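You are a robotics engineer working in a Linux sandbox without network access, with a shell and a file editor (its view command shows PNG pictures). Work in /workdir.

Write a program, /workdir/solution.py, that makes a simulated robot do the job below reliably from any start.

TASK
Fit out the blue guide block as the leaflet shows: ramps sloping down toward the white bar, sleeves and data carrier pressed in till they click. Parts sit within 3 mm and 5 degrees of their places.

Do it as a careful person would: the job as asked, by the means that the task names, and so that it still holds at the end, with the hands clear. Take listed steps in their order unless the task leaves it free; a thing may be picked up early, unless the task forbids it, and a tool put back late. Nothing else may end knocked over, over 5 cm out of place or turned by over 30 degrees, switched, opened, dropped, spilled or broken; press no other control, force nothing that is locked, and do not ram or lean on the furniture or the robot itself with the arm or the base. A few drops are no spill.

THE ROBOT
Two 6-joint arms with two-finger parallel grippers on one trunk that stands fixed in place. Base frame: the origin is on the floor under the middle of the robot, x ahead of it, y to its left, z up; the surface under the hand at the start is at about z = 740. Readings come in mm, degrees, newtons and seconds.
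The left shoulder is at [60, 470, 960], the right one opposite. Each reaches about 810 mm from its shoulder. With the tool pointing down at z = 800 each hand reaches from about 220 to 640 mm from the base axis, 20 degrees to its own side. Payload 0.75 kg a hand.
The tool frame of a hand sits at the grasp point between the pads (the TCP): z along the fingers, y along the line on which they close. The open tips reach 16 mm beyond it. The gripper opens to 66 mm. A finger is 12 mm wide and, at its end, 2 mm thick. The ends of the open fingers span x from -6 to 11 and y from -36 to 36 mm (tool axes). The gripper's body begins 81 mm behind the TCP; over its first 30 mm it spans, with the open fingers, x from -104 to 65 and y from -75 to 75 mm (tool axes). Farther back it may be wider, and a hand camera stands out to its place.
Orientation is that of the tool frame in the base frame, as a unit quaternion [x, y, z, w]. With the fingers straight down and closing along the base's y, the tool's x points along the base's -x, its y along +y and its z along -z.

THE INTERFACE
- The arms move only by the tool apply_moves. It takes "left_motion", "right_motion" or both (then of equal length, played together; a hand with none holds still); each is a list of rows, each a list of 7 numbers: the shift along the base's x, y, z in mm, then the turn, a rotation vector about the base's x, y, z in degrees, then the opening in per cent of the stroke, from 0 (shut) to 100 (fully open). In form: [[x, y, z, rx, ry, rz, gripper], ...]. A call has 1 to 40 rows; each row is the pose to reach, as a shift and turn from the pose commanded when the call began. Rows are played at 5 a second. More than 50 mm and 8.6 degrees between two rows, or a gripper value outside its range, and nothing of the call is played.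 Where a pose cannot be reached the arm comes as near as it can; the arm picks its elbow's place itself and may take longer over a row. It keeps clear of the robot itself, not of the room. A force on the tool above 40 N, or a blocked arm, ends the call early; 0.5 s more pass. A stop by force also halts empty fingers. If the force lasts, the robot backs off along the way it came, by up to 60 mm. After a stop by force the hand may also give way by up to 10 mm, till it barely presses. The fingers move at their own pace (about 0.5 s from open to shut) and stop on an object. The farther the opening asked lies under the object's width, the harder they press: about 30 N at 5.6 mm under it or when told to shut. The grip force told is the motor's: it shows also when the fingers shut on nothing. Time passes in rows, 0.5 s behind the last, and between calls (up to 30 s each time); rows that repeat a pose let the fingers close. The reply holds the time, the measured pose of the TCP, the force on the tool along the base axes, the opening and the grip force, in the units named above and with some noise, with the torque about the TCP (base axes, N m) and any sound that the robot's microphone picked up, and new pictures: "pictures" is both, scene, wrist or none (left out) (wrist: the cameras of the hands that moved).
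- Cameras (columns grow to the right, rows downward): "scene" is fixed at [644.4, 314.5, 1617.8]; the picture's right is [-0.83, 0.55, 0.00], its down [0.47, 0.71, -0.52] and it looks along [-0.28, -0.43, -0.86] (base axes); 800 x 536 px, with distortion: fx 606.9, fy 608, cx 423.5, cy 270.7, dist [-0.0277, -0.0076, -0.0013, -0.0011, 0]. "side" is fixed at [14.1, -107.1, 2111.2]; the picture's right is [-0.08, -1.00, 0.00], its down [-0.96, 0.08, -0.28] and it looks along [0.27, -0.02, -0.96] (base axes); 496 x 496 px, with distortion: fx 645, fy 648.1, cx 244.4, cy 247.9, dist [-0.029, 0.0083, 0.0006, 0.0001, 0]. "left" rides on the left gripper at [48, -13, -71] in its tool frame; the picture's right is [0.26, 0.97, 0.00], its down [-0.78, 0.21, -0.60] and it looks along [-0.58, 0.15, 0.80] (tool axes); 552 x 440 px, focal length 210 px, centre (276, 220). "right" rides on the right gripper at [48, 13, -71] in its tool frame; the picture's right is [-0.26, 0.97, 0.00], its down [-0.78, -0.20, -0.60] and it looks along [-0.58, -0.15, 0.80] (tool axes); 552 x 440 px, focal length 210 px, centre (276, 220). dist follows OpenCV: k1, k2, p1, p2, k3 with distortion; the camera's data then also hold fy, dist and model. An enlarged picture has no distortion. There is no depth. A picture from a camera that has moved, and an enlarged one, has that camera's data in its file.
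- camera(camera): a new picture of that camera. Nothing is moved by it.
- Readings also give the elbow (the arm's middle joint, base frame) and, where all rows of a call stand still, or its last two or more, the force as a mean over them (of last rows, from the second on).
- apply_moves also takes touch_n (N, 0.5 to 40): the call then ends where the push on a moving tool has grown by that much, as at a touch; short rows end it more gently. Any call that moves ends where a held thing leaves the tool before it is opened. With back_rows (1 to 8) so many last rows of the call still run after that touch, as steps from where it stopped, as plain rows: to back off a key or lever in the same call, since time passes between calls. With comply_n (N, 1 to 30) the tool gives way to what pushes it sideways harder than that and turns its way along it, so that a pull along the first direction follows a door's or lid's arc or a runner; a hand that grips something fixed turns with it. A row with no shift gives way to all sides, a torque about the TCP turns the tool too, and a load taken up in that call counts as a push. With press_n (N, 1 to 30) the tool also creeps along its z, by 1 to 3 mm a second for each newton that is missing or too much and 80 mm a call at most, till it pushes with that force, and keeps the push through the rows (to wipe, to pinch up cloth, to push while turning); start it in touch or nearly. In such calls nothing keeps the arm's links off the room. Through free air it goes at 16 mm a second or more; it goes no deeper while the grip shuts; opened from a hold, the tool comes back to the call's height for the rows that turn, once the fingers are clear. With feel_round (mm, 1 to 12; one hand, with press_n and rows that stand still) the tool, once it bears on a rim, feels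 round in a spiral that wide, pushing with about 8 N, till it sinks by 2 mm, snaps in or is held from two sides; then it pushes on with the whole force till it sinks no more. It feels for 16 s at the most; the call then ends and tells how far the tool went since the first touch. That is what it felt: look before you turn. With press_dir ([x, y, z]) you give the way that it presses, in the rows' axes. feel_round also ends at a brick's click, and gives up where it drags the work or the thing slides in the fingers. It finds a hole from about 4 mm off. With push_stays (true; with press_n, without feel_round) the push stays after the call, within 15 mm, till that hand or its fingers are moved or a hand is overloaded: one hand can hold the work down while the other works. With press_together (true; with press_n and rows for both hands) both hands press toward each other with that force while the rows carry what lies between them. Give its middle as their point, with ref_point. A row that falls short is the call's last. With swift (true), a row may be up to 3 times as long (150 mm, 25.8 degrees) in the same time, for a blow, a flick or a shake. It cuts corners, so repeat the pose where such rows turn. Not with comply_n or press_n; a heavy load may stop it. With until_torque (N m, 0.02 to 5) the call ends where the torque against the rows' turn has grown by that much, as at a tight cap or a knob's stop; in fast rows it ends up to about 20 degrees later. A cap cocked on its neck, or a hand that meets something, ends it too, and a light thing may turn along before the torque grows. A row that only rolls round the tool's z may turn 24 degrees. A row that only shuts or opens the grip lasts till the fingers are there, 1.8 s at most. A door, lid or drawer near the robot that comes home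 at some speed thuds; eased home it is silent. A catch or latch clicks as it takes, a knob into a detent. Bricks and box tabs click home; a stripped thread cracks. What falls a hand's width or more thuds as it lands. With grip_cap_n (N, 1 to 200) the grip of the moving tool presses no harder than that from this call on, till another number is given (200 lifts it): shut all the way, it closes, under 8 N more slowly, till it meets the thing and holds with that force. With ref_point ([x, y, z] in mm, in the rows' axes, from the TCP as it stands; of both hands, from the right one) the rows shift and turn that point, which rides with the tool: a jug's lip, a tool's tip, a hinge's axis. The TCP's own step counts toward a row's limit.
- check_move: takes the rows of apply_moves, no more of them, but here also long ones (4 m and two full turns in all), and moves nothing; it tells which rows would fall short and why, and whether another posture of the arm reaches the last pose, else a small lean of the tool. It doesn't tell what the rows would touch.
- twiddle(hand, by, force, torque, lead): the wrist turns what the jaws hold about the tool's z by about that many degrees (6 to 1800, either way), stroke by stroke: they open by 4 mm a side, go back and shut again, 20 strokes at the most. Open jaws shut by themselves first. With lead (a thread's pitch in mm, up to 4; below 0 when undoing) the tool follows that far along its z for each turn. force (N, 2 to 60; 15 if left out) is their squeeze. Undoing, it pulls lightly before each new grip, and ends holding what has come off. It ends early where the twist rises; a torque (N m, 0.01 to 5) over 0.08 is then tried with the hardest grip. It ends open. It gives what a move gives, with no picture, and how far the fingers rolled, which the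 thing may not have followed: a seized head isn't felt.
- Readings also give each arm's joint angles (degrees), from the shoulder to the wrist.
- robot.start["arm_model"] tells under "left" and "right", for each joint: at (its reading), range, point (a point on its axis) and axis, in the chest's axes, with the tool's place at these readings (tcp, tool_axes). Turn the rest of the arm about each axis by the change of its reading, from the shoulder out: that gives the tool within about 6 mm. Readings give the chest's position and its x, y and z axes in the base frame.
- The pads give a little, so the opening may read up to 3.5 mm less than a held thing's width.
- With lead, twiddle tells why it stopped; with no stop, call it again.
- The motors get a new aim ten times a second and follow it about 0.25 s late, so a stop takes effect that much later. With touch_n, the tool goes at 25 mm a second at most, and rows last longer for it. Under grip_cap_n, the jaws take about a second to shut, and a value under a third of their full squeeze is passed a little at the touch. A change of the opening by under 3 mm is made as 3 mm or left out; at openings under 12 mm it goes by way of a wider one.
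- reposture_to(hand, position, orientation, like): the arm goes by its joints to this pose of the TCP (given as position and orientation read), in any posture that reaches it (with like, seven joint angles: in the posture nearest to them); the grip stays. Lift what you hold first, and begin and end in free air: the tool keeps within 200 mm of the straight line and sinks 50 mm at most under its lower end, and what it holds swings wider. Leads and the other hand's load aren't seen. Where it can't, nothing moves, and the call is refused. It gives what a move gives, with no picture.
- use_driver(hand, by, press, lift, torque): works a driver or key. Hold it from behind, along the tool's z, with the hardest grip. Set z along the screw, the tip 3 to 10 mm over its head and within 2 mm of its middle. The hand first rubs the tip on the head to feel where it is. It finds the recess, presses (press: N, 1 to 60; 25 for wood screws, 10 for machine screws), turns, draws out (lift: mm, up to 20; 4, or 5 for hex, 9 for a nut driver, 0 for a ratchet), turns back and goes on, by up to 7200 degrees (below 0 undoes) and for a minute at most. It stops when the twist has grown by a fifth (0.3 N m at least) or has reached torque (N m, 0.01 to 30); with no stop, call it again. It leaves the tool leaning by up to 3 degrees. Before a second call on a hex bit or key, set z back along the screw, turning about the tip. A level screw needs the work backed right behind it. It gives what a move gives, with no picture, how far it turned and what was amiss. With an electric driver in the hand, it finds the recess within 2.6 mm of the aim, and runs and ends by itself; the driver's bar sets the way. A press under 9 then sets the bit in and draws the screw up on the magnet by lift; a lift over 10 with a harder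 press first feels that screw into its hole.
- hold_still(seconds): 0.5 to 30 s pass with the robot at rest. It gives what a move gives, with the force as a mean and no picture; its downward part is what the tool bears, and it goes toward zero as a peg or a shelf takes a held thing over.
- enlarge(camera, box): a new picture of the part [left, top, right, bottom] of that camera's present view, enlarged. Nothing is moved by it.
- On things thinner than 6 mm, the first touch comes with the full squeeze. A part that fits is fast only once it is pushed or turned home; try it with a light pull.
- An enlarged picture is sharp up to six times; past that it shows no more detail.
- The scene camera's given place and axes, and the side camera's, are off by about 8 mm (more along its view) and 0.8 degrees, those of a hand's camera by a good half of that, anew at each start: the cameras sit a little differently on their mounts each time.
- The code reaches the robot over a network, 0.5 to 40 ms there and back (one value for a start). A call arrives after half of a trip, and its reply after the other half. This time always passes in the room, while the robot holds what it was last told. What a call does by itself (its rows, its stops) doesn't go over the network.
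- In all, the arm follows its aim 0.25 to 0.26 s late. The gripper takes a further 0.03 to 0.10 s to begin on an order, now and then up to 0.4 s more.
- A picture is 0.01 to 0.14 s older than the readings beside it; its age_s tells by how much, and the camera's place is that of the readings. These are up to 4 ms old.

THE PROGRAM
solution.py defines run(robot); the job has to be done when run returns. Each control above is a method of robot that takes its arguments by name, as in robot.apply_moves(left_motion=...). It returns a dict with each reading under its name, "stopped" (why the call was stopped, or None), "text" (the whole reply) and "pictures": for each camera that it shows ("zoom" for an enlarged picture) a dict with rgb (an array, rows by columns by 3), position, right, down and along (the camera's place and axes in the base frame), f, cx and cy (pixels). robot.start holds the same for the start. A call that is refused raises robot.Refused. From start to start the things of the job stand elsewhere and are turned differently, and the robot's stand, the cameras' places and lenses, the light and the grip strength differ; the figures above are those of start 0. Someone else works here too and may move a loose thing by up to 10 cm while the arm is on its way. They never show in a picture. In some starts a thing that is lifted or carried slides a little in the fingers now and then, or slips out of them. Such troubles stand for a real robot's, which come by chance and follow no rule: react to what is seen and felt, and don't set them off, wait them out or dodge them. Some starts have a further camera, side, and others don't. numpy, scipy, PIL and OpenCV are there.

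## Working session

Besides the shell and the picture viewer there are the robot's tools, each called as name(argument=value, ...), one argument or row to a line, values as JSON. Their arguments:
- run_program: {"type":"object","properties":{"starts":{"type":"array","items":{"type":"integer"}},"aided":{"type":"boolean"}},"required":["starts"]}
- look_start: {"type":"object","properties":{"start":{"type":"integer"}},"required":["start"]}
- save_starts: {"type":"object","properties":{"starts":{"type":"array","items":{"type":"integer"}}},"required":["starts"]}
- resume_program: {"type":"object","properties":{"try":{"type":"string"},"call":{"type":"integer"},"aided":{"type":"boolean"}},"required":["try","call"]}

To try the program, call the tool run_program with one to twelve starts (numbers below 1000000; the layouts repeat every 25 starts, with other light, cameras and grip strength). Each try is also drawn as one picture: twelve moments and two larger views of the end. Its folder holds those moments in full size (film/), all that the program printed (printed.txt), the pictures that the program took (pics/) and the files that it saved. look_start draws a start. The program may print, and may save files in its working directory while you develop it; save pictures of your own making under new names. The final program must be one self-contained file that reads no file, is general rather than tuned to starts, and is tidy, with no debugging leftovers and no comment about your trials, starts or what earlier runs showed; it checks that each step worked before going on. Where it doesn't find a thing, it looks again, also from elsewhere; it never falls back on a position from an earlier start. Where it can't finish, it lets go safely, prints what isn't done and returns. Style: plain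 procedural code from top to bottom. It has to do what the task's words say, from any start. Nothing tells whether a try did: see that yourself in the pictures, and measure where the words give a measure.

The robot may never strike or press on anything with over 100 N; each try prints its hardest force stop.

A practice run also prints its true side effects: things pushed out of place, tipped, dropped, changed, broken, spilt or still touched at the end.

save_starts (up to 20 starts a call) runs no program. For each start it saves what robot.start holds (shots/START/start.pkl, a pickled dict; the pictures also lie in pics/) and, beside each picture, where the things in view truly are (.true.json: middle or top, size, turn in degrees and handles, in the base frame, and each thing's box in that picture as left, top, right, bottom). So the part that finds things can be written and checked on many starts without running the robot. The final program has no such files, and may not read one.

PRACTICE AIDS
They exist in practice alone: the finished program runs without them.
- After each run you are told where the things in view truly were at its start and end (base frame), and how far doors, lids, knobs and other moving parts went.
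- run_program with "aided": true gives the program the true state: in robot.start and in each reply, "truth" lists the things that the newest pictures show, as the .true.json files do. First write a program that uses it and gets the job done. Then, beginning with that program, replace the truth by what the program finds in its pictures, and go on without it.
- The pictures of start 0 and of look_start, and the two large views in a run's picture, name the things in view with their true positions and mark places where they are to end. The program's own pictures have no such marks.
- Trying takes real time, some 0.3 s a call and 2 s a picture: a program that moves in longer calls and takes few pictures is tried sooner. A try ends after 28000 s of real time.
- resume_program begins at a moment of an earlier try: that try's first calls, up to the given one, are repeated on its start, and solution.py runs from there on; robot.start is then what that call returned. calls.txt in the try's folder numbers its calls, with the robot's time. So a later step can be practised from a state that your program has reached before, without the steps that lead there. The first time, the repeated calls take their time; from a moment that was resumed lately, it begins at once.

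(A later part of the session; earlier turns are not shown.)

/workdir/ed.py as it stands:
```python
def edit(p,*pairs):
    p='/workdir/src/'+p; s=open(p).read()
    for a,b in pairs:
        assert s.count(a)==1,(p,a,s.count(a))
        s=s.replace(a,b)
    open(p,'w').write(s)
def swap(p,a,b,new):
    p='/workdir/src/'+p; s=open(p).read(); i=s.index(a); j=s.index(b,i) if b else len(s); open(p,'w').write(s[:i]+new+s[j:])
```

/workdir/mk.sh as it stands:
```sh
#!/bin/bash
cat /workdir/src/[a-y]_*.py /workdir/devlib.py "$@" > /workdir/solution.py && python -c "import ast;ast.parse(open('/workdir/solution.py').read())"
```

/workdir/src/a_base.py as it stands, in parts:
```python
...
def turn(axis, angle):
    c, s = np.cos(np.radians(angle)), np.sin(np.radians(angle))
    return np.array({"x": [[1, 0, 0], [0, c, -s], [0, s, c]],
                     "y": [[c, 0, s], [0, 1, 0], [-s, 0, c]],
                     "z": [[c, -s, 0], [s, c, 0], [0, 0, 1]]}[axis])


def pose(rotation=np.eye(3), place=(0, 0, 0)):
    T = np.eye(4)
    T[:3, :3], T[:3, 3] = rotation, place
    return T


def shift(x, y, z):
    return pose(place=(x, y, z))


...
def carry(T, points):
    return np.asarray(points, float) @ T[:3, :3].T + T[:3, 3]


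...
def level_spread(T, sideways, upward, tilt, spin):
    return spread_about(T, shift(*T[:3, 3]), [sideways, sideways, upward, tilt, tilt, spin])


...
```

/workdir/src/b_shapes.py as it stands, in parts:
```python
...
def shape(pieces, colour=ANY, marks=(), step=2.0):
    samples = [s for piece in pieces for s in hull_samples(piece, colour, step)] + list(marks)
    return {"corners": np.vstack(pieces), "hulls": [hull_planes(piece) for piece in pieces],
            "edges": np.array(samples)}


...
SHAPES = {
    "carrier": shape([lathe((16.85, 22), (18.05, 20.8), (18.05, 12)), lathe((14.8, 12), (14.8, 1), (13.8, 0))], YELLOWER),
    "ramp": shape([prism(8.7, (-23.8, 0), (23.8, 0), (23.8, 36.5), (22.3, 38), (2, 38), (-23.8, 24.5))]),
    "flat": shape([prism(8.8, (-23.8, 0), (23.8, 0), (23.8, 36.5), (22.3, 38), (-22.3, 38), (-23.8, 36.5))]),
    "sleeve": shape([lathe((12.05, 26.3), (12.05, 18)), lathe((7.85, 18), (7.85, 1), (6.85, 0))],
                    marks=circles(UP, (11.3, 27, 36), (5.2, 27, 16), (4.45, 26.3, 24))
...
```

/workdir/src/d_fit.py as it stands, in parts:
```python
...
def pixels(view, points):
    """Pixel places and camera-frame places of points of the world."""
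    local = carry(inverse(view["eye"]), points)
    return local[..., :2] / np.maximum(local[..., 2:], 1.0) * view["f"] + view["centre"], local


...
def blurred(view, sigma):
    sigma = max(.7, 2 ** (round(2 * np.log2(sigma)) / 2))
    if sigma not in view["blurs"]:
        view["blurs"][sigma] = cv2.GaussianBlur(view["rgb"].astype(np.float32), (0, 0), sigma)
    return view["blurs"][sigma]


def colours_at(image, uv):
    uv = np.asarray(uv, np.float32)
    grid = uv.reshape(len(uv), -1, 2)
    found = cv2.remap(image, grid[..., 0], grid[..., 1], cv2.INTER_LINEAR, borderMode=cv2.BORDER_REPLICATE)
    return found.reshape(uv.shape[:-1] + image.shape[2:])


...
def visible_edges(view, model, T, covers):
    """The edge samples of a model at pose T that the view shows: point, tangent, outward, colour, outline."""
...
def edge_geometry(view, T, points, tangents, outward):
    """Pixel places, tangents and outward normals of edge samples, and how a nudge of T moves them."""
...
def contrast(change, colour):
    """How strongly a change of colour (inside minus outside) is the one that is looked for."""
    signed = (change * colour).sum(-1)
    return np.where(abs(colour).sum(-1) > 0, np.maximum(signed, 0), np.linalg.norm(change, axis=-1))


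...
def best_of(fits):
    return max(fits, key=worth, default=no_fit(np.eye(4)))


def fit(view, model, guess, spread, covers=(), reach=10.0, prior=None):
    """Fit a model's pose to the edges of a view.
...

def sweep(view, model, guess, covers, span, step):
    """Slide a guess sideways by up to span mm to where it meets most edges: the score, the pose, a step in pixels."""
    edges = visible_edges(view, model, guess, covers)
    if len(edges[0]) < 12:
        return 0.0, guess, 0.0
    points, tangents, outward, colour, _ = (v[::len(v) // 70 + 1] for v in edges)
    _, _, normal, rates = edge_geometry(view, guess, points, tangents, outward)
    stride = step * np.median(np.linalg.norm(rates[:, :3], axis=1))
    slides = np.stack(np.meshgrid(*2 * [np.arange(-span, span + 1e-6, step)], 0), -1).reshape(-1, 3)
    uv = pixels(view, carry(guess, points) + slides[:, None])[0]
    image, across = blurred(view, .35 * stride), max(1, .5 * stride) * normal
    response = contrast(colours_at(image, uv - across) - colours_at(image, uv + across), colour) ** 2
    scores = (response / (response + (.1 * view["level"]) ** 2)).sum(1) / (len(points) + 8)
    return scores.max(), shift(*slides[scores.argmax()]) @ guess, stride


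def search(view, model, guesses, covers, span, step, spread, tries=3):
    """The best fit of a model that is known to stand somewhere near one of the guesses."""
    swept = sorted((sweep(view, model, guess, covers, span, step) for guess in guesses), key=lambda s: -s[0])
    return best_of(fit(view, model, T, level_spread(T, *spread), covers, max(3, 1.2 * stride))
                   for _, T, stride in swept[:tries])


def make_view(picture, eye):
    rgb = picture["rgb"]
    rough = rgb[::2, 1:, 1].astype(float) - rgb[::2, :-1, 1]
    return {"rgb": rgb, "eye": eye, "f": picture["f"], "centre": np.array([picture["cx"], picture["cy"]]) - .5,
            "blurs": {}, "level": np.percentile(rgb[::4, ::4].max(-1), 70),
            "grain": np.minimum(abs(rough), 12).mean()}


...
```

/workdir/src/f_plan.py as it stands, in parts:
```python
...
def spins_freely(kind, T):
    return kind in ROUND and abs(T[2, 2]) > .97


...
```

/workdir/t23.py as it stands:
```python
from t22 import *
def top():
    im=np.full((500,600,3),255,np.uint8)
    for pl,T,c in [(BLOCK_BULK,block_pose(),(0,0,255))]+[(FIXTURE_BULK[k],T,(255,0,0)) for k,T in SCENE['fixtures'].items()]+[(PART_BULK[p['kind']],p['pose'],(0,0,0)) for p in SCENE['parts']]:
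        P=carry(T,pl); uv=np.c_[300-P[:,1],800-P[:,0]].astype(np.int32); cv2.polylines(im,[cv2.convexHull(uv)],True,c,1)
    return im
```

```bash
cd /workdir && cat src/h_find.py src/k_main.py
```

```text
# ---------------------------------------------------------------- finding things

# What a fit needs to count as a part: the share of its outline, the number of edge samples, and its range of shades.
LOOKS = {"carrier": (.6, 33, .3, 9), "sleeve": (.55, 70, .3, 9), "ramp": (.68, 55, 0, .55), "flat": (.68, 55, .5, 9)}


def part_covers(view, but=None):
    return finger_covers(view) + [(part["pose"], SHAPES[part["kind"]]["hulls"])
                                  for part in SCENE["parts"] if part is not but]


def covers_in(view, but=None):
    """What may hide a part in a view: the fingers, the other parts, the block and the furniture."""
    return part_covers(view, but) + [(np.eye(4), obstacles_but(*SCENE["parts"])[len(TABLE_AND_WALLS):])]


def from_above(view, z, step):
    """The view laid out on the plane at height z: its points, their colours, and which of them it shows."""
    x, y = np.meshgrid(np.arange(180, 830, step), np.arange(-690, 590, step), indexing="ij")
    points = np.stack([x, y, np.full(x.shape, z)], -1)
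    return points, colours_at(blurred(view, .7), pixels(view, points)[0]), in_picture(view, points, 6)


def find_block(view):
    """Look for the block anywhere in a view: a broad blue patch with the block's edges and a white bar at one end."""
    points, image, shown = from_above(view, BLOCK_Z, 5.0)
    blue = cv2.GaussianBlur(1.0 * (shown & (image[..., 2] > 1.6 * image[..., 0] + 8)), (0, 0), 13)
    middle = points.reshape(-1, 3)[blue.argmax()]
    guesses = [pose(turn("z", angle), middle) for angle in range(0, 180, 4)]
    T = search(view, BLOCK, guesses, part_covers(view), 70, 7, (8, 6, 1, 3), 5)["pose"]
    bars = carry(T, [[[x, y, 0] for y in range(-40, 41, 10)] for x in (-176, 176)])
    white = np.median(colours_at(blurred(view, .7), pixels(view, bars)[0])[..., 0], axis=1)
    if white.max() < max(2 * white.min(), .8 * view["level"]) or not in_picture(view, bars[white.argmax()]).all():
        return False
    before = {name: value.copy() for name, value in KNOWN.items()}
    forget("block", [*T[:2, 3], heading(T[:, 0]) + 180 * white.argmax()])
    if see_block(view, part_covers(view), 250):
        return True
    KNOWN.update(before)
    return False


def find_leaflet(view):
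    """The leaflet's board stands beyond the block and faces the robot."""
    guesses = [pose(turn("z", angle), (x, y, TABLE_Z)) for angle in range(-24, 25, 3)
               for x in range(630, 880, 60) for y in range(-390, 270, 60)]
    return search(view, LEAFLET, guesses, covers_in(view), 30, 7.5, (8, 4, .7, 3), 5)


def sites_in(view, z):
    """Places on the plane at height z where edges of several directions meet, as they do round a part."""
    points, image, shown = from_above(view, z + 15, 2.0)
    across, along = (cv2.Sobel(cv2.GaussianBlur(image, (0, 0), .8), -1, k, 1 - k) / 3 for k in (1, 0))
    weight = shown / ((across ** 2 + along ** 2).sum(-1) + (.12 * view["level"]) ** 2)
    a, b, c = (cv2.GaussianBlur((u * v).sum(-1) * weight, (0, 0), 5.5)
               for u, v in ((across, across), (across, along), (along, along)))
    busy = (a + c) / 2 - np.hypot((a - c) / 2, b)
    peaks = (busy == cv2.dilate(busy, np.ones((13, 13)))) & (busy > .07)
    sites = points[peaks][np.argsort(-busy[peaks])]
    return sites[~hidden(sites, view["eye"][:3, 3], covers_in(view), 0)] - 15 * UP


def convincing(view, kind, found, expected=False):
    """Whether a fit has found enough of a part's outline, round a patch of the right shade that is not blue."""
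    least_share, least_count, darkest, brightest = LOOKS[kind]
    if expected:
        least_share, least_count, darkest, brightest = .56, least_count / 3, darkest / 2, 1.4 * brightest
    inner = carry(found["pose"], PART_BULK[kind] * [.6, .6, .3] + .62 * height_of(kind) * UP)
    colour = np.median(colours_at(blurred(view, 2), pixels(view, inner)[0]), axis=0)
    found["shade"] = colour.max() / view["level"], (colour[2] - colour[0]) / (colour[2] + colour[0] + 10) #DEV
    return (found["share"] > least_share and found["count"] > least_count
            and darkest < colour.max() / view["level"] < brightest and colour[2] < 2.3 * colour[0] + 8)


def new_part(kind, T):
    return {"kind": kind, "pose": T, "seat": None}


def is_news(view, kind, T):
    """Whether a part seen at T is neither one that is known, nor one that a closer look has disproved."""
    eye, middle = view["eye"][:3, 3], middle_of(kind, T)
    known = [middle_of(kind, part["pose"]) for part in SCENE["parts"] if part["kind"] == kind]
    return (all(np.linalg.norm(np.cross(unit(middle - eye), other - eye)) > 20 for other in known)
            and not any(np.linalg.norm(middle_of(kind, other) - middle) < 8 and other[:3, 2] @ T[:3, 2] > .96
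                        for other in SCENE["disproved"]))


def identify(view, site, kinds, span):
    """The unknown part that explains a site best, or None. One that has fallen over must fit clearly better."""
    covers, candidates = covers_in(view), []
    for kind in kinds:
        for fallen, rest in enumerate(RESTS[kind][:None if SCENE["fallen"] else 1]):
            guesses = [pose(turn("z", angle), site) @ rest for angle in range(0, 1 if spins_freely(kind, rest) else 360, 15)]
            found = search(view, SHAPES[kind], guesses, covers, span, 3, (3, 4, 4 if fallen else .5, 6))
            if (found["share"] > .68 or not fallen) and is_news(view, kind, found["pose"]) and convincing(view, kind, found):
                candidates.append((worth(found) * (.85 if fallen else 1), kind, found))
    if not candidates:
        return None
    _, kind, found = max(candidates, key=lambda candidate: candidate[0])
    part = new_part(kind, found["pose"])
    part["fit"] = found #DEV
    print("   found", view["camera"], kind, middle_of(kind, found["pose"]), found["pose"][2, :3], round(heading(found["pose"][:, 0])), round(found["share"], 2), round(found["count"])) #DEV
    snap("found", view, [found]) #DEV
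    return part


def missing_kinds():
    kinds = [kind for kind, _ in STEPS]
    for part in SCENE["parts"]:
        kinds.remove(part["kind"])
    return sorted(set(kinds))


def over_block(points, margin=0.0):
    return (abs(carry(inverse(block_pose()), points)[..., :2]) < np.array([190, 83]) + margin).all(-1)


def scan(robot, view):
    """Look closely at each unexplained site of a view, and add the missing parts that are found there."""
    sites, closer = sites_in(view, TABLE_Z), None
    if SCENE["fallen"]:
        on_top = sites_in(view, BLOCK_Z)
        sites = np.vstack([sites, on_top[over_block(on_top)]])
    while len(sites) and missing_kinds():
        near = np.flatnonzero(in_picture(closer, sites + 15 * UP, 80)) if closer else []
        chosen = near[0] if len(near) else 0
        site, sites = sites[chosen], np.delete(sites, chosen, axis=0)
        if not len(near):
            distance = np.linalg.norm(site - view["eye"][:3, 3])
            closer = look_closer(robot, view["camera"], site + 15 * UP, np.clip(2.2 * distance / view["f"], 1.2, 3.5))
        part = identify(closer, site, missing_kinds(), 30)
        if part:
            SCENE["parts"].append(part)
            sites = sites[~hidden(sites + 15 * UP, view["eye"][:3, 3], part_covers(view)[-1:], 5)]


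def follow_block():
    for part in SCENE["parts"]:
        if part["seat"]:
            part["pose"] = seat_pose(part["kind"], part["seat"])


def lose(part):
    """Strike a part off as no longer known; it may have fallen over."""
    SCENE.update(parts=[other for other in SCENE["parts"] if other is not part], fallen=True)


# From where a hand looks at the block (distance, tilt, roll), and over the table (place, tilt, roll).
OVERLOOKS = ((190, 25, 0), (150, 15, 70), (110, 35, -60), (110, 15, -140), (130, 40, 20), (100, 15, 0))
SURVEY_SPOTS = (((470, 130), 25, 150), ((280, 130), 0, -60), ((480, 400), 20, -150), ((560, 280), 30, 150),
                ((300, 330), 0, 60), ((420, 560), 10, 100))


def overlook(robot, hand, distance, tilt, roll):
    """Look down on the block with a hand, and learn from it. Tells whether the block was seen."""
    tool = pointing_at(hand, block_pose()[:3, 3] + [-20, 60 * SIDE[hand], 0], tilt, roll * SIDE[hand], distance)
    travel(robot, hand, nearest_reached(hand, tool))
    view = look(robot, hand)
    return bool(see_block(view, part_covers(view)) or find_block(view))


def survey_views(robot):
    """Views of the table, one after the other: by the fixed cameras, then by the hands from several places."""
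    for hand in SIDE:
        park(robot, hand)
    for camera in LENSES:
        if camera not in SIDE:
            yield look(robot, camera)
    for (x, y), tilt, roll in SURVEY_SPOTS:
        for hand, side in SIDE.items():
            make_way(robot, hand)
            tool = pointing_at(hand, np.array([x, y * side, 960]), tilt, roll * side, 0)
            travel(robot, hand, nearest_reached(hand, tool))
            yield look(robot, hand)


def seek_block(robot):
    if not any(find_block(view) for view in survey_views(robot)):
        raise Setback("the block is not seen")


def seek_parts(robot):
    """Look over the table till no part is missing; in a second round for parts in any pose and place."""
    for _ in range(2):
        for view in survey_views(robot):
            see_block(view, part_covers(view))
            follow_block()
            scan(robot, view)
            if not missing_kinds():
                return
        SCENE.update(fallen=True, disproved=[])


def calibrate(robot, hand):
    """Learn the errors of an arm and of its camera from several views of the block."""
    make_way(robot, hand)
    for _ in range(3):
        if sum(overlook(robot, hand, *setting) for setting in OVERLOOKS) >= 5:
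            return
        forget(hand)
        seek_block(robot)
        make_way(robot, hand)
    raise Setback(f"the {hand} hand's camera does not make out the block")


def get_bearings(robot):
    """Find the block, calibrate both arms on it, and find the leaflet and the parts."""
    views = [as_view(camera, picture) for camera, picture in LENSES.items()]
    for hand in SIDE:
        anchor_aim(robot, hand)
    seek_block(robot)
    for hand in SIDE:
        calibrate(robot, hand)
    for view in itertools.chain(views, survey_views(robot)):
        see_block(view)
        found = find_leaflet(view)
        if found["share"] > .88 and found["count"] > 75:
            SCENE["fixtures"]["leaflet"] = found["pose"]
            break
    seek_parts(robot)
    SCENE["block's home"] = block_pose()


# ---------------------------------------------------------------- the job


def recover(robot):
    """After a setback: notice a part that has slipped out, and bring the hands up into free air."""
    for hand, arm in ARM.items():
        part = arm["holds"]
        if part:
            note(robot.hold_still(seconds=1))
        if part and arm["opening"] < part["route"]["width"] - 6:
            arm["holds"] = None
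            lose(part)
        if arm["holds"] is None and arm["grip"] == 0:
            let_go(robot, hand)
        lift(robot, hand)
        if arm["adrift"]:
            anchor_aim(robot, hand)


def look_again(robot, kind, place):
    """Look for the missing parts: round the working hand, in the hole being filled, then all over the table."""
    set_grip(robot, SCENE["hand"], FULL_OPENING)
    scan(robot, look(robot, SCENE["hand"]))
    if kind in missing_kinds() and SCENE["fallen"]:
        SCENE["parts"].append(new_part(kind, seat_pose(kind, place)))
        try:
            check_seat(robot, SCENE["parts"][-1], place)
        except Setback:
            scan(robot, look(robot, SCENE["hand"]))
    if missing_kinds():
        seek_parts(robot)


def advance(robot, kind, place):
    """Do the next thing toward having a part of this kind at this place."""
    for hand, arm in ARM.items():
        if arm["holds"]:
            return put(robot, hand, arm["holds"])
    if kind in missing_kinds():
        look_again(robot, kind, place)
    loose = [part for part in SCENE["parts"] if part["kind"] == kind and not part["seat"]]
    if not loose:
        raise Setback(f"no {kind} is seen")
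    for part in loose:
        if lies_in(part, place):
            return finish(robot, part, place)
    for part in loose:
        part["route"] = plan_route(part, raised(seat_pose(kind, place), SEAT_DEPTH[kind] - RELEASE_DEPTH[kind]))
    part = min(loose, key=lambda part: part["route"]["cost"] - 20 * over_block(part["pose"][:3, 3]))
    route = part["route"] #DEV
    print("   take", route["hand"], round(route["cost"], 1), round(route["pick"], 1), part["pose"][:3, 3], "tilt", round(angle_between(route["tool"][:3, 2], -UP)), "cam", route["tool"][2, 0].round(2), route["width"], route["skews"], joints_for(route["hand"], route["tool"])) #DEV
    if part["route"]["pick"] > 8 and make_room(robot, part):
        return
    if not np.isfinite(part["route"]["cost"]):
        lose(part)
        raise Setback(f"no hand gets at the {kind}")
    take(robot, part)


def is_done(place):
    return any(part["seat"] == place for part in SCENE["parts"])


def work_through(robot):
    """Take the steps in their order, each till it is seen to have worked. Tells whether all of them did."""
    for kind, place in STEPS:
        setbacks, shaken, SCENE["place"] = 0, False, place
        if not is_done(place): #DEV
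            print("STEP", kind, place, len(LOG)) #DEV
        for _ in range(40):
            if is_done(place) or setbacks > 9:
                break
            try:
                if shaken:
                    recover(robot)
                shaken = False
                advance(robot, kind, place)
            except Setback as setback:
                print(f"Setback: {setback}")
                setbacks, shaken = setbacks + 1, True
        if not is_done(place):
            return False
    return True


def inspect(robot):
    """With the hands parked, look at every part once more. Tells whether all of them are seen in their places."""
    for hand in SIDE:
        park(robot, hand)
    view = look(robot, "scene")
    see_block(view, part_covers(view))
    follow_block()
    for part in SCENE["parts"]:
        T = part["pose"]
        view = look_closer(robot, "scene", middle_of(part["kind"], T), 6)
        seen = measure(view, part, T, [level_spread(T, 1.2, 1, .5, 1), level_spread(T, 3, 3, 3, 3)])
        if seen is None or np.linalg.norm(gap(T, seen)[:3]) > 4:
            part["seat"] = None
    return all(is_done(place) for _, place in STEPS)


def run(robot):
    take_over(robot)
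    try:
        get_bearings(robot)
        if work_through(robot) and not inspect(robot):
            work_through(robot)
        recover(robot)
        for hand in SIDE:
            if ARM[hand]["holds"]:
                lay_back(robot, hand, ARM[hand]["holds"])
            park(robot, hand)
    except Setback as setback:
        print(f"Given up: {setback}")
    undone = [f"{kind} at {place}" for kind, place in STEPS if not is_done(place)]
    print("Not done: " + ", ".join(undone) if undone else "The guide block is fitted out.")
```

```bash
cd /workdir && cat src/j_job.py; cat t57.py; cat x_drop.py; cat devlib.py
```

```text
# ---------------------------------------------------------------- handling the parts

JOINT_STIFFNESS = np.array([10.0, 3.5, 14.0, 3.0, 3.0, 3.0])  # N m per degree
MOST_PUSHED, SLIDING_RADIUS = 42.0, 150.0


def measure(view, part, guess, spreads):
    """A part's pose in a view, or None: near the guess, unless a wider spread or a reversed part fits clearly better."""
    kind, covers = part["kind"], covers_in(view, part)
    model = SHAPES[kind]
    best = fit_widely(view, model, guess, spreads[0], covers)
    for T, spread in [(guess, spreads[1])] + [(guess @ pose(turn("z", 180)), spreads[0])] * (kind == "ramp"):
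        other = fit_widely(view, model, T, spread, covers)
        if worth(other) > 1.2 * worth(best):
            best = other
    if kind == "flat" and SCENE["fallen"]:
        same, overturned = (fit(view, model, T, level_spread(T, .3, .3, .3, .3), covers, 2)
                            for T in (best["pose"], best["pose"] @ pose(turn("x", 180), height_of(kind) * UP)))
        print("       overturned", round(overturned["share"] / (same["share"] + 1e-9), 2)) #DEV
        if overturned["share"] > 1.07 * same["share"]:
            best = overturned
    good = convincing(view, kind, best, True) #DEV
    print("     measure", kind, gap(guess, best["pose"]), round(best["share"], 2), round(best["count"]), np.array(best["shade"]), good) #DEV
    snap(kind, view, [best]) #DEV
    return best["pose"] if convincing(view, kind, best, expected=True) else None


def check_block(robot, hand):
    """The block's pose as a hand sees it from where it is.

    If the view does not bear the block out, it is sought anew; only right after that is such a view passed over.
    """
    view, confirmed = look(robot, hand), SCENE["confirmed"]
    KNOWN["doubt"][:3, :3] += np.diag([1, 1, .1])
    shown = len(visible_edges(view, BLOCK, block_pose(), part_covers(view))[0])
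    before = block_pose() #DEV
    found = see_block(view, part_covers(view), 18) if shown > 24 else None
    print("     block", shown, found and (gap(before, block_pose())[[0, 1, 5]], gap(block_pose(), found["pose"]), round(float(found["share"]), 2), round(found["count"]))) #DEV
    if not found and shown > 24: snap("block", view, [fit(view, BLOCK, block_pose(), level_spread(block_pose(), 1, 1, .3, .3), part_covers(view), 4)]) #DEV
    SCENE["confirmed"] = False
    follow_block()
    if found is None and shown > 24 and not confirmed:
        find_block_again(robot, hand)
        raise Setback("the block was not made out where it had been")
    return found["pose"] if found else block_pose()


def find_block_again(robot, hand):
    if not overlook(robot, hand, *OVERLOOKS[0]):
        seek_block(robot)
    SCENE["confirmed"] = True
    follow_block()


def take(robot, part):
    """Look at a part from close by, grip it as its route says, and lift it."""
    kind, route = part["kind"], part["route"]
    hand, tool, width = route["hand"], route["tool"], route["width"]
    opening = width + SPARE_OPENING + route["skew"] / 2
    sunk = carry(part["pose"], SHAPES[kind]["corners"])[:, 2].max() - carry(tool, TIP)[2] + 3
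    lookout = tool @ shift(0, 0, (sunk + 22) / tool[2, 2])
    if clearances(lookout[None], opening, obstacles_but(part)).min() < 8:
        lookout = raised(tool, sunk + 22)
    make_way(robot, hand)
    travel(robot, hand, lookout)
    set_grip(robot, hand, FULL_OPENING)
    check_block(robot, hand)
    come_down(robot, hand, aim_for(hand, lookout))
    view = look_closer(robot, hand, middle_of(kind, part["pose"]), 2)
    seen = measure(view, part, part["pose"], [level_spread(part["pose"], 3, 1.5, .5, 3),
                                              level_spread(part["pose"], 6, 5, 5, 6)])
    if seen is None:
        lose(part)
        SCENE["disproved"].append(part["pose"])
        raise Setback(f"the {kind} is not where it was")
    moved, tool = gap(part["pose"], seen), seen @ inverse(part["pose"]) @ tool
    part["pose"] = seen
    if np.linalg.norm(moved[:3]) > 12 or np.linalg.norm(moved[3:]) > 10 or joint_margin(joints_for(hand, tool)) < 1:
        raise Setback(f"the {kind} lies otherwise than it seemed")
    set_grip(robot, hand, opening)
    line_up(robot, hand, raised(tool, sunk + 4), PINCH, 1.2)
    if not gets_down(robot, hand, tool, PINCH):
        SCENE["shunned"].append((hand, tool))
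        raise Setback(f"the fingers do not get down to the {kind}")
    set_grip(robot, hand, 0)
    print("     width", ARM[hand]["opening"]) #DEV
    if not width - 4.5 < ARM[hand]["opening"] < width + 1.5 + route["skew"] / 4:
        SCENE["shunned"].append((hand, tool))
        raise Setback(f"the fingers have missed the {kind}")
    part["held"] = nudge(gap(tool_now(hand), tool) * [1, 0, 1, 0, 1, 0]) @ inverse(route["grip"])
    ARM[hand]["holds"] = part
    SCENE["clicked"].discard(SCENE["place"])
    lift(robot, hand)


def measure_in_hand(robot, hand, part):
    """See how a part sits between the fingers; it slides along the pads and swivels between them most easily."""
    kind, guess, pinch = part["kind"], tool_now(hand) @ part["held"], tool_now(hand) @ shift(*PINCH)
    view = look_closer(robot, hand, middle_of(kind, guess), 2)
    seen = measure(view, part, guess, [spread_about(guess, pinch, [1, .6, 1, .4, .7, .4]),
                                       spread_about(guess, pinch, [4, 1, 4, 4, 10, 5])])
    if seen is not None:
        part.update(pose=seen, held=inverse(tool_now(hand)) @ seen)
    return seen is not None


def let_go(robot, hand):
    ARM[hand]["holds"] = None
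    set_grip(robot, hand, ARM[hand]["opening"] + SPARE_OPENING + 1)
    lift(robot, hand)


def lay_back(robot, hand, part):
    """Let a held part go just over the place from which it was taken."""
    SCENE["shunned"].append((hand, part["route"]["tool"]))
    approach(robot, hand, raised(part["route"]["tool"], 6))
    lose(part)
    let_go(robot, hand)


def enter(robot, hand, tool, foot):
    """Lower a part into its hole as far as this tool pose. If it stands on the rim, ease off and circle till it drops."""
    above = sink(robot, hand, tool, foot)
    deep = ARM[hand]["aim"]
    eased, middle = raised(deep, above - 1), shift(*carry(deep, foot))
    for radius in (1.5, 2.5, 4):
        if above < 3.3:
            break
        swings = [nudge([radius * np.cos(a), radius * np.sin(a), 0, 0, 0, radius / 2.5 * np.sin(1.5 * a)])
                  for a in np.linspace(0, 4 * np.pi, 14)]
        play(robot, hand, [middle @ swing @ inverse(middle) @ eased for swing in swings] + [eased, raised(deep, 2)])
        above = -miss_of(hand, tool, foot)[2]
        print("     wiggle", radius, miss_of(hand, tool, foot), ARM[hand]["force"]) #DEV
    return above < 3.3


def put(robot, hand, part):
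    """Carry a held part to the best stop of its route and let it go there.

    A seat that does not take it is tried a little to each side; after that the part is set down for a new grip.
    """
    kind, trials = part["kind"], [(0, 0), (0, 0), (0, .9), (0, -.9), (.9, 0), (-.9, 0)]
    for _ in range(12):
        stop, local = choose_stop(hand, part)
        if stop is None:
            break
        depth = -carry(local, SHAPES[kind]["corners"])[:, 2].min()
        print("   put", stop, local[:3, 3]) #DEV
        hover = raised(block_pose() @ local @ inverse(part["held"]), depth + 22)
        aside = shift(*-12 * hover[:2, 0], 0) @ hover
        approach(robot, hand, aside if np.isfinite(strain(hand, aside[None], 30, obstacles_but(part))[0]) else hover)
        if not measure_in_hand(robot, hand, part):
            break
        target = check_block(robot, hand) @ shift(*trials[0], 0) @ local
        tool, foot = target @ inverse(part["held"]), part["held"][:3, 3]
        change = gap(hover, raised(tool, depth + 22))
        if np.linalg.norm(change[:3]) > 10 or np.linalg.norm(change[3:]) > 5:
            continue
        line_up(robot, hand, raised(tool, depth + 4), foot, 2 if stop else .5)
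        if (stop or enter(robot, hand, raised(tool, depth - 7), foot)) and gets_down(robot, hand, tool, foot):
            part["pose"] = target
            let_go(robot, hand)
            return
        print("   BLOCKED") #DEV
        trials.pop(0)
        if not trials:
            SCENE["shunned"].append((hand, tool))
            part["route"]["onward"][0], trials = np.inf, [(0, 0)]
    lay_back(robot, hand, part)
    raise Setback(f"the {kind} cannot be put in as it is held")


def lies_in(part, place):
    """Whether a part stands in the hole at this place, the right way round, if perhaps not all the way down."""
    off = inverse(seat_pose(part["kind"], place)) @ part["pose"]
    return (np.linalg.norm(off[:2, 3]) < 3 and off[2, 3] < SEAT_DEPTH[part["kind"]] - 3 and off[2, 2] > .99
            and (part["kind"] in ROUND or (abs(off[0, 0]) if part["kind"] == "flat" else off[0, 0]) > .99))


def check_seat(robot, part, place):
    """Look at a part in the hole at this place. Gives how high it stands over its seat."""
    kind, hand = part["kind"], SCENE["hand"]
    top = carry(seat_pose(kind, place), height_of(kind) * UP)
    if np.linalg.norm(tool_now(hand)[:3, 3] - top) > 110:
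        hand = min(SIDE, key=lambda hand: np.linalg.norm(top - shoulder(hand)))
        make_way(robot, hand)
        travel(robot, hand, nearest_reached(hand, pointing_at(hand, top, 20, 0, 70)))
    set_grip(robot, hand, FULL_OPENING)
    seat = check_block(robot, hand) @ shift(*place, -SEAT_DEPTH[kind])
    seen = measure(look_closer(robot, hand, top, 3), part, seat,
                   [level_spread(seat, .5, 1.5, 1, 1), level_spread(seat, 1, 6, 4, 2)])
    if seen is None:
        lose(part)
        raise Setback(f"the {kind} is not seen in its place")
    part["pose"] = block_pose() @ shift(*place, -SEAT_DEPTH[kind]) @ inverse(seat) @ seen
    if not lies_in(part, place):
        raise Setback(f"the {kind} does not stand right in its place")
    return gap(seat, seen)[2]


def has_clicked():
    return SCENE["place"] in SCENE["clicked"]


def push(robot, hand, point, forces):
    """Push straight down with a point of the tool, harder and harder till it clicks, and ease off again.

    Each soft joint is aimed as far ahead as it will bend under its share of the force.
    """
    q, place = aimed_joints(hand), carry(tool_now(hand), point)
    levers = slopes(lambda joints: carry(chain(hand, joints)[0], point), ARM[hand]["joints"])[2]
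    bending = -np.degrees(levers) / 1000 / JOINT_STIFFNESS
    for before, force in zip([0] + forces, forces):
        play(robot, hand, [chain(hand, q + bending * f)[0] for f in np.linspace(before, force, 5)[1:]])
        drift = carry(tool_now(hand), point) - place
        print("     push", force, drift, ARM[hand]["force"]) #DEV
        if has_clicked() or np.linalg.norm(drift[:2]) > 5 or np.linalg.norm(ARM[hand]["force"]) > 34:
            break
    play(robot, hand, [chain(hand, q + bending * f)[0] for f in np.linspace(force, -6, 7)[1:]])


def fingertip_poses(place, opening, obstacles):
    """For either hand and many leans, tool poses that put the lowest edge of the fingertips at a place."""
    choices = []
    for hand in SIDE:
        outward = heading(place - shoulder(hand))
        for tilt, roll in ([(0, roll) for roll in range(-150, 180, 30)]
                           + [(tilt, roll) for tilt in range(5, 55, 5) for roll in (0, 180)]):
            R = facing(outward, tilt, roll)
            point = TIP + [-5.1 * np.sign(R[2, 0].round(3)), 0, 0]
            tool = pose(R, place - R @ point)
            cost = strain(hand, raised(tool, 1.5)[None], opening, obstacles)[0]
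            if np.isfinite(cost):
                choices.append((cost + abs(joints_for(hand, tool) - ARM[hand]["joints"]).sum() / 300, hand, tool, point))
    return choices


def press(robot, part):
    """Set the fingertips on a part's top and push it down."""
    kind = part["kind"]
    top = carry(part["pose"], (6 * (kind == "ramp"), 0, height_of(kind)))
    opening = 14 if kind in ROUND else 6
    choices = fingertip_poses(top, opening, obstacles_but(part))
    if not choices:
        raise Setback(f"no hand gets at the top of the {kind}")
    cost, hand, tool, point = min(choices, key=lambda choice: choice[0])
    print("   press", hand, round(cost, 2), round(angle_between(tool[:3, 2], -UP)), joints_for(hand, tool)) #DEV
    make_way(robot, hand)
    travel(robot, hand, raised(tool, 15))
    set_grip(robot, hand, opening)
    come_down(robot, hand, aim_for(hand, raised(tool, 15)))
    line_up(robot, hand, raised(tool, 4), point, 1)
    sink(robot, hand, tool, point)
    push(robot, hand, point, [14, 20, 24, 28, 31, 34] if kind in ROUND else [6, 12])
    lift(robot, hand)


def finish(robot, part, place):
    """See that a part in its hole sits home, and press it if not: a sleeve or the carrier has to click."""
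    for presses in range(4):
        if presses:
            press(robot, part)
        height = 0 if presses and has_clicked() else check_seat(robot, part, place)
        if part["kind"] in ROUND:
            allowed = 4 if has_clicked() else 1 if presses == 3 else -np.inf
        else:
            allowed = 1.6 + .4 * presses
        if height < allowed:
            part.update(seat=place, pose=seat_pose(part["kind"], place))
            return
    raise Setback(f"the {part['kind']} does not go home")


def shoved(block, way, lever, distance):
    """The block's x, y and turn after a push across it by some distance, lever mm from its middle."""
    travel = distance / (1 + (lever / SLIDING_RADIUS) ** 2)
    spin = np.degrees(travel * lever / SLIDING_RADIUS ** 2) * np.cross(block[:3, 0], way)[2]
    return np.r_[block[:2, 3] + travel * way[:2], heading(block[:3, 0]) + spin]


def crowding(part):
    """How hard the block, where it is taken to be, makes it to pick up a part and the other loose ones."""
    corners = rectangle(0, 0, 190, 83)
    strayed = np.linalg.norm(carry(block_pose(), corners) - carry(SCENE["block's home"], corners), axis=1).max()
    loose = [other for other in SCENE["parts"] if not over_block(middle_of(other["kind"], other["pose"]))]
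    outlines = [carry(other["pose"], PART_BULK[other["kind"]]) for other in loose]
    outlines += [carry(T, surface_points(FIXTURE_BULK[name], 30)) for name, T in SCENE["fixtures"].items()]
    if strayed > MOST_PUSHED or any(over_block(outline, 12).any() for outline in outlines):
        return np.inf
    return sum(min(pick_strains(other, (0,))[0].min(), 40) * (1 if other is part else .1) for other in loose
               if other is part or over_block(other["pose"][:3, 3], 150))


def plan_shove(part):
    """The push on one of the block's long sides that helps most: its way, its length and the fingertips' pose."""
    block, values, best = block_pose(), KNOWN["values"][:3].copy(), (min(part["route"]["pick"], 40) - 3, None)
    for side, lever in itertools.product((1, -1), (0, -120, 120)):
        way = side * block[:3, 1]
        for offset in range(90, 135, 3):
            choices = fingertip_poses(carry(block, (lever, -side * offset, -13)), 4, obstacles_but())
            if choices and min(choice[0] for choice in choices) < 6:
                break
        for distance in (12, 20, 28, 36) if choices else ():
            KNOWN["values"][:3] = outcome = shoved(block, way, lever, distance)
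            pusher = min(choices, key=lambda choice: choice[0])
            cost = crowding(part) + distance / 40 + abs(lever) / 120 + pusher[0] / 5
            if cost < best[0]:
                best = cost, (way, distance, outcome, *pusher[1:])
                print("   room", side, lever, distance, round(cost, 1), offset) #DEV
        KNOWN["values"][:3] = values
    return best[1]


def make_room(robot, part):
    """Where the block leaves no room for a hand at a part, slide it a little. Tells whether that was tried."""
    shove = plan_shove(part)
    if shove is None:
        return False
    way, distance, outcome, hand, tool, point = shove
    free = next(d for d in range(60) if clearances((shift(*d * way) @ tool)[None], 4, obstacles_but()).min() < -2)
    block = block_pose() #DEV
    print("   slide", hand, distance, free, round(angle_between(tool[:3, 2], -UP)), joints_for(hand, tool)) #DEV
    make_way(robot, hand)
    travel(robot, hand, tool)
    set_grip(robot, hand, 4)
    come_down(robot, hand, aim_for(hand, raised(tool, 25)))
    line_up(robot, hand, raised(tool, 18), point, 2)
    if not gets_down(robot, hand, tool, point):
        SCENE["shunned"].append((hand, tool))
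        raise Setback("the fingers do not get down beside the block")
    forget("block", outcome)
    for _ in range(4):
        short = free + distance + miss_of(hand, tool, point) @ way
        if short > 2:
            play(robot, hand, straight(ARM[hand]["aim"], shift(*short * way) @ ARM[hand]["aim"], 5))
            print("   slid", miss_of(hand, tool, point), ARM[hand]["force"]) #DEV
    play(robot, hand, straight(ARM[hand]["aim"], shift(*-18 * way) @ ARM[hand]["aim"], 5))
    follow_block()
    find_block_again(robot, hand)
    print("   pushed", gap(block, block_pose())[[0, 1, 5]], KNOWN["values"][:3] - outcome) #DEV
    return True
from dv import *
def probe(run,rng,X,most=14,rest=1,kind='sleeve'):
    L,V=views(run,rng); ims=[]; X=np.array(X,float)
    for i,v in V.items():
        KNOWN.update(v['known']); SCENE.update(v['scene'])
        if not in_picture(v,X,15) or hidden(X[None],v['eye'][:3,3],covers_in(v),0)[0]: continue
        if L[i][0]=='camera':
            S=sites_in(v,740); print('\n',i,v['camera'],'sites',len(S),'nearest',np.linalg.norm(S[:,:2]-X[:2],axis=1).min().round() if len(S) else None,end=' '); continue
        if not in_picture(v,X,70): continue
        site=np.r_[X[:2],740]
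        G=[pose(turn("z",a),site)@r for r in RESTS[kind][rest:rest+1] for a in range(0,1 if spins_freely(kind,r) else 360,15)]
        f=search(v,SHAPES[kind],G,covers_in(v),30,3,(3,4,4,6)); c=convincing(v,kind,f)
        print('|',i,f['pose'][2,2].round(1),round(np.linalg.norm(middle_of(kind,f['pose'])-X)),round(f['share'],2),round(f['count']),c*1,end=' ')
        if len(ims)<most and (not ims or last!=(i//4)):
            im,dots=magnify(v,X,50,3); ims.append(im); last=i//4
            if 'dbg' in f: dots(carry(f['pose'],f['dbg'][2]))
    ims+=[ims[0]*0]*(most-len(ims)); cv2.imwrite('my/a.png',np.vstack([np.hstack(ims[:most//2]),np.hstack(ims[most//2:])])[...,::-1])
if __name__=='__main__': probe('018_start26',range(512,860),(279,-390,752),10)

_play=play; DROP={'rng':None,'n':{}}
def play(robot,hand,aims):
    part=ARM[hand]['holds']
    if DROP['rng'] is None: DROP['rng']=np.random.default_rng(int(abs(robot.start['left_position'][0])*10))
    rng=DROP['rng']; caller=sys._getframe(1).f_code.co_name
    if part and caller in('travel','lift') and ARM[hand]['grip']==0 and not DROP['n'].get(SCENE['place']) and rng.random()<.3:
        DROP['n'][SCENE['place']]=1; k=rng.integers(1,len(aims)+1); _play(robot,hand,aims[:k])
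        print('Setback: DROP',part['kind'],(tool_now(hand)@part['held'])[:3,3].round(),len(LOG))
        ARM[hand]['grip']=100.; _play(robot,hand,[ARM[hand]['aim']]*3); ARM[hand]['grip']=0; _play(robot,hand,[ARM[hand]['aim']]*3)
        ARM[hand]['adrift']=True; raise Setback('injected')
    _play(robot,hand,aims)


import pickle, traceback, time, sys, io
np.set_printoptions(precision=2,suppress=True,linewidth=200)
LOG=[]
class Spy:
    def __init__(s,robot): s.r=robot; s.start=robot.start; s.Refused=robot.Refused; s.truth=robot.start.get('truth'); s.rec('start',{},robot.start)
    def rec(s,name,kw,r):
        d={k:v for k,v in r.items() if k!='pictures'}
        d['pictures']={c:{k:(v if k!='rgb' else cv2.imencode('.png',v)[1]) for k,v in p.items()} for c,p in r.get('pictures',{}).items()}
        d['known']={k:v.copy() for k,v in KNOWN.items()} if d['pictures'] else None
        if d['pictures']: d['scene']=pickle.dumps(dict(SCENE,parts=[{k:v for k,v in p.items() if k not in('route','fit')} for p in SCENE['parts']]))
        if 'truth' in r and r['truth']: s.truth=r['truth']
        LOG.append((name,kw,d))
    def __getattr__(s,name):
        def call(**kw):
            r=getattr(s.r,name)(**kw); s.rec(name,kw,r)
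            if 'text' in r:
                extra=[l for l in r['text'].split('\n') if not l.startswith(('left_','right_','clock','chest','head','left joints','right joints','stops so far'))] if name not in('enlarge','camera') else []
                if r.get('stopped') or extra: print('   #',len(LOG)-1,name,r.get('stopped'),extra)
            return r
        return call
def show(view,fits,k=1,gamma=.7):
    im=cv2.resize((255*(view['rgb']/255.)**gamma).astype(np.uint8),None,fx=k,fy=k,interpolation=cv2.INTER_CUBIC)
    for f in fits:
        if not f or 'dbg' not in f: continue
        for u,c in zip((f['dbg'][0]+.5)*k-.5,f['dbg'][4]): cv2.circle(im,(int(u[0]*8),int(u[1]*8)),7,(int(255*(1-c)),int(255*c),0),-1,cv2.LINE_AA,3)
    return im
def snap(name,view,fits):
    print('      @',len(LOG)-1,name); cv2.imwrite(f'dbg_{len(LOG)-1:03d}_{name}.jpg',show(view,fits)[...,::-1])
_run=run
def run(robot):
    real,sys.stdout=sys.stdout,io.StringIO()
    try: globals().get('main',_run)(Spy(robot))
    except Exception as e: traceback.print_exc(file=sys.stdout)
    text,sys.stdout=sys.stdout.getvalue(),real
    open('trace.txt','w').write(text); L=text.split('\n')
    for l in [l for l in L if l.startswith(('Setback','Given','Not done','The guide','Traceback','   pushed'))and 'injected' not in l or 'Error' in l][-22:]: print(l.replace('Setback: ','')[:90],end='; ')
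    pickle.dump(LOG,open('log.pkl','wb')); print('wiggles',text.count('wiggle'),'blocked',text.count('BLOCKED'),'calls',len(LOG),'pics',sum(bool(l[2]['pictures']) for l in LOG),'cpu',round(time.process_time()))
```

```bash
cd /workdir && cat dv.py ed.py t33.py t34.py | head -120; export OMP_NUM_THREADS=1; ./mk.sh; time python t57.py
```

```text
import pickle, json, glob, time
import kin
from lg import load
from mont import mont
for f in sorted(glob.glob('/workdir/src/[a-y]_*.py')): exec(compile(open(f).read(),f,'exec'))
np.set_printoptions(precision=2,suppress=True,linewidth=200)
def show(view,fits,k=1,gamma=.7,crop=None):
    im=cv2.resize((255*(view['rgb']/255.)**gamma).astype(np.uint8),None,fx=k,fy=k,interpolation=cv2.INTER_CUBIC); allu=[]
    for f in fits:
        if not f or 'dbg' not in f: continue
        for u,c in zip((f['dbg'][0]+.5)*k-.5,f['dbg'][4]):
            cv2.circle(im,(int(u[0]*8),int(u[1]*8)),7,(int(255*(1-c)),int(255*c),0),-1,cv2.LINE_AA,3); allu.append(u)
    if crop and allu:
        c=np.mean(allu,0); im=cv2.getRectSubPix(im,(crop,crop),(float(c[0]),float(c[1])))
    return im
LOG=[]
def snap(*a): pass
def truthB(r):
    th=[t for t in r['truth'] if t['name']=='guide block'][0]; return pose(turn('z',th['yaw']),[*th['centre'][:2],825])
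def setarm(r):
    for h in SIDE: ARM[h].update(joints=read_joints(h,r),opening=r[h+'_gripper_width'])
def views(run,which=None):
    """call index -> (view, reply of last move); sets KNOWN as it was"""
    L=load(run); out={}; cam=None
    for i,(k,kw,r) in enumerate(L):
        if 'left_position' in r: last=r
        if r['pictures'] and r.get('known') and (which is None or i in which):
            KNOWN.update(r['known']); setarm(last)
            for c,p in r['pictures'].items(): out[i]=as_view(kw['camera'] if c=='zoom' else c,p); out[i]['known']=r['known']; out[i]['scene']=pickle.loads(r['scene']) if 'scene' in r else None
    return L,out
def magnify(v,X,half,k,gamma=.7):
    c=np.round(pixels(v,X)[0]).astype(int)-half; im=cv2.warpAffine(v['rgb'],np.array([[k,0,(-c[0]+.5)*k-.5],[0,k,(-c[1]+.5)*k-.5]],float),(2*half*k,2*half*k),flags=cv2.INTER_CUBIC)
    im=(255*(im/255.)**gamma).astype(np.uint8)
    def dots(P,col=(255,0,0)):
        for u in (pixels(v,P)[0]-c+.5)*k-.5: cv2.circle(im,(int(u[0]*8),int(u[1]*8)),9,col,-1,cv2.LINE_AA,3)
    return im,dots
def edit(p,*pairs):
    p='/workdir/src/'+p; s=open(p).read()
    for a,b in pairs:
        assert s.count(a)==1,(p,a,s.count(a))
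        s=s.replace(a,b)
    open(p,'w').write(s)
def swap(p,a,b,new):
    p='/workdir/src/'+p; s=open(p).read(); i=s.index(a); j=s.index(b,i) if b else len(s); open(p,'w').write(s[:i]+new+s[j:])
from t23 import *
import sys,os
FALLEN=int(os.environ.get('F',0))
def trueparts(i):
    TH=truth(i%25); b=[t for t in TH if t['name']=='guide block'][0]; off=shift(*(block_pose()[:2,3]-b['centre'][:2]),0)
    return [(NAMES[t['name']],off@pose(turn('z',t['yaw']),[*t['centre'][:2],t['foot_top_z'][0]])) for t in TH if t['name'] in NAMES]
def evaluate(run):
    i=int(run.split('start')[1]); L,V=views(run); SCENE.update(pickle.load(open(f'runs/{run}/scene.pkl','rb'))); SCENE['parts']=[]; SCENE['fallen']=bool(FALLEN); R=[]; S=None
    for k,v in V.items():
        if k<40: continue
        KNOWN.update(v['known']); TP=trueparts(i)
        if L[k][0]=='camera': v['eye']=camera_pose(v); S=sites_in(v,740); continue
        if S is None or not len(S) or (k+1 in V and L[k+1][0]=='camera' and v['f']<1300 and v['camera'] not in SIDE): continue
        m=in_picture(v,S+15*UP,70)
        for site in S[m]:
            t0=time.time(); p=identify(v,site,list(SHAPES),30); kind,f=(p['kind'],p['fit']) if p else ('flat',dict(no_fit(np.eye(4)),shade=(0,0))); c=middle_of(kind,f['pose'])
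            tk,T=min(TP,key=lambda p:np.linalg.norm(p[1][:2,3]-site[:2])); d0=np.linalg.norm(T[:2,3]-site[:2])
            tk2,T2=min(TP,key=lambda p:np.linalg.norm(p[1][:2,3]-c[:2])); d=np.linalg.norm(T2[:2,3]-c[:2]); dy=(heading(f['pose'][:,0])-heading(T2[:,0])+180)%360-180
            ok=d<14 and tk2==kind and f['pose'][2,2]>.9 and (kind in ROUND or abs(dy)<10 or (kind=='flat' and abs(dy)>170))
            R.append(dict(run=run,k=k,cam=v['camera'],site=site,near=(tk,d0),kind=kind,ok=ok,d=d,dy=dy,f=f,t=time.time()-t0,tk=tk2))
        S=S[~m]
    return R
if __name__=='__main__':
    R=[r for run in sys.argv[1:] for r in evaluate(run)]; pickle.dump(R,open('my/R.pkl','wb'))
    print(len(R),np.mean([r['t'] for r in R]))
import pickle,numpy as np
np.set_printoptions(precision=2,suppress=True,linewidth=200)
R=pickle.load(open('my/R.pkl','rb'))
for k in('carrier','ramp','flat','sleeve'):
    A=np.array([[r['f']['share'],r['f']['count'],r['f']['shade'][0],r['d']] for r in R if r['ok'] and r['kind']==k]); print('OK',k,len(A),np.percentile(A,[0,10,50,90,100],axis=0).T.tolist().__repr__()[:0],*np.percentile(A,[0,10,50,100],axis=0).T)
print('wrong with high share')
for r in sorted([r for r in R if not r['ok'] and r['f']['count']],key=lambda r:-r['f']['share'])[:32]: print(r['run'][4:],r['k'],r['cam'],r['site'][:2],r['kind'],r['f']['pose'][2,2].round(1),'true',r['tk'],round(r['d']),round(r['dy']),'share',r['f']['share'].round(2),round(r['f']['count']),round(float(r['f']['shade'][0]),2))
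print('missed',sum(1 for r in R if not r['ok'] and r['near'][1]<25),'of',sum(r['near'][1]<25 for r in R))
for r in R:
    if not r['f']['count'] and r['near'][1]<25: print('  ',r['run'][4:],r['k'],r['cam'],r['near'][0],r['site'][:2],end=';')

 519 right sites 10 nearest 18.0 | 520 -1.0 1 0.78 142 1 
 547 scene sites 12 nearest 127.0 | 548 -1.0 4 0.58 58 0 
 554 side sites 12 nearest 18.0 | 556 -1.0 3 0.42 74 0 
 601 right sites 4 nearest 16.0 | 602 -1.0 5 0.39 70 0 
 619 right sites 13 nearest 23.0 | 620 -1.0 1 0.84 103 1 
 660 left sites 4 nearest 199.0 | 663 -1.0 9 0.54 32 0 
 667 right sites 19 nearest 11.0 | 668 -1.0 6 0.38 64 0 
 703 scene sites 11 nearest 125.0 | 704 -1.0 4 0.55 56 0 
 709 side sites 13 nearest 7.0 | 711 -1.0 4 0.46 85 0 
 754 right sites 6 nearest 4.0 | 755 -1.0 2 0.47 82 0 
 773 right sites 12 nearest 21.0 | 774 -1.0 3 0.36 34 0 
 812 left sites 3 nearest 484.0 | 815 -1.0 3 0.77 61 0 
 818 right sites 22 nearest 13.0 | 819 -1.0 5 0.38 58 0 
 855 right sites 12 nearest 15.0 
real	0m9.090s
user	0m7.864s
sys	0m1.230s
```

```bash
cd /workdir && export OMP_NUM_THREADS=1 && cp -r src old/src_ctx5 && python - <<'E'
from ed import *
swap('d_fit.py','def sweep(','def make_view(','''def sweep(view, model, guess, covers, span, step):
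    """Slide a guess sideways by up to span mm. For the places where it meets most edges: score, pose, step in pixels."""
    edges = visible_edges(view, model, guess, covers)
    if len(edges[0]) < 12:
        return []
    points, tangents, outward, colour, _ = (v[::len(v) // 70 + 1] for v in edges)
    _, _, normal, rates = edge_geometry(view, guess, points, tangents, outward)
    stride = step * np.median(np.linalg.norm(rates[:, :3], axis=1))
    slides = np.stack(np.meshgrid(*2 * [np.arange(-span, span + 1e-6, step)], 0), -1)[:, :, 0]
    uv = pixels(view, carry(guess, points) + slides.reshape(-1, 1, 3))[0]
    image, across = blurred(view, .35 * stride), max(1, .5 * stride) * normal
    response = contrast(colours_at(image, uv - across) - colours_at(image, uv + across), colour) ** 2
    scores = (response / (response + (.1 * view["level"]) ** 2)).sum(1).reshape(slides.shape[:2]) / (len(points) + 8)
    peaks = scores == cv2.dilate(scores, np.ones((3, 3)))
    best = np.argsort(-scores[peaks])[:3]
    return [(score, shift(*slide) @ guess, stride) for score, slide in zip(scores[peaks][best], slides[peaks][best])]


def search(view, model, guesses, covers, span, step, spread, tries=3):
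    """The best fit of a model that is known to stand somewhere near one of the guesses."""
    swept = sorted((peak for guess in guesses for peak in sweep(view, model, guess, covers, span, step)),
                   key=lambda peak: -peak[0])
    return best_of(fit(view, model, T, level_spread(T, *spread), covers, max(3, 1.2 * stride))
                   for _, T, stride in swept[:tries])


''')
E
for st in 3 1.5 1; do sed "s/30,3,(3,4,4,6)/30,$st,(3,4,4,6)/" t57.py > t58.py; echo step $st; python t58.py | grep -o "|.*" | tr '\n' ' '; echo; done
```

```text
step 3
| 520 -1.0 1 0.78 142 1  | 548 -1.0 4 0.58 58 0  | 556 -1.0 3 0.42 74 0  | 602 -1.0 5 0.39 70 0  | 620 -1.0 1 0.84 103 1  | 663 -1.0 6 0.8 53 0  | 668 -1.0 6 0.38 64 0  | 704 -1.0 4 0.55 56 0  | 711 -1.0 4 0.46 85 0  | 755 -1.0 2 0.47 82 0  | 774 -1.0 12 0.33 55 0  | 815 -1.0 3 0.77 61 0  | 819 -1.0 5 0.38 58 0  
step 1.5
| 520 -1.0 1 0.78 142 1  | 548 -1.0 3 0.57 57 0  | 556 -1.0 3 0.69 131 1  | 602 -1.0 4 0.46 82 0  | 620 -1.0 1 0.82 100 1  | 663 -1.0 6 0.84 55 0  | 668 -1.0 2 0.7 107 1  | 704 -1.0 2 0.56 57 0  | 711 -1.0 2 0.65 119 1  | 755 -1.0 1 0.47 83 0  | 774 -1.0 2 0.81 95 1  | 815 -1.0 3 0.77 61 0  | 819 -1.0 2 0.7 107 1  
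step 1
| 520 -1.0 1 0.78 142 1  | 548 -1.0 2 0.57 58 0  | 556 -1.0 3 0.69 130 1  | 602 -1.0 4 0.61 120 1  | 620 -1.0 1 0.83 101 1  | 663 -1.0 6 0.84 55 0  | 668 -1.0 2 0.7 107 1  | 704 -1.0 1 0.73 76 0  | 711 -1.0 2 0.63 120 1  | 755 -1.0 1 0.5 88 0  | 774 -1.0 2 0.81 94 1  | 815 -1.0 3 0.78 61 0  | 819 -1.0 2 0.71 108 1  
```

```bash
cd /workdir && export OMP_NUM_THREADS=1 && python - <<'E'
from ed import *
edit('h_find.py',('''            guesses = [pose(turn("z", angle), site) @ rest for angle in range(0, 1 if spins_freely(kind, rest) else 360, 15)]
            found = search(view, SHAPES[kind], guesses, covers, span, 3, (3, 4, 4 if fallen else .5, 6))
            if (found["share"] > .68 or not fallen) and is_news''','''            angles, step = ([0], 1.5) if spins_freely(kind, rest) else (range(0, 360, 15), 3)
            guesses = [pose(turn("z", angle), site) @ rest for angle in angles]
            found = search(view, SHAPES[kind], guesses, covers, span, step, (3, 4, 4 if fallen else .5, 6))
            if (found["share"] > .66 or not fallen) and is_news'''))
E
(F=1 python t33.py 013_start1 013_start6 013_start11 | grep -v found; python t34.py) 2>&1 | cut -c1-220
```

```text
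Still running in the background as job /tmp/bash_jobs.1000/c6b6f4cbdd55 (pid 5782).
```

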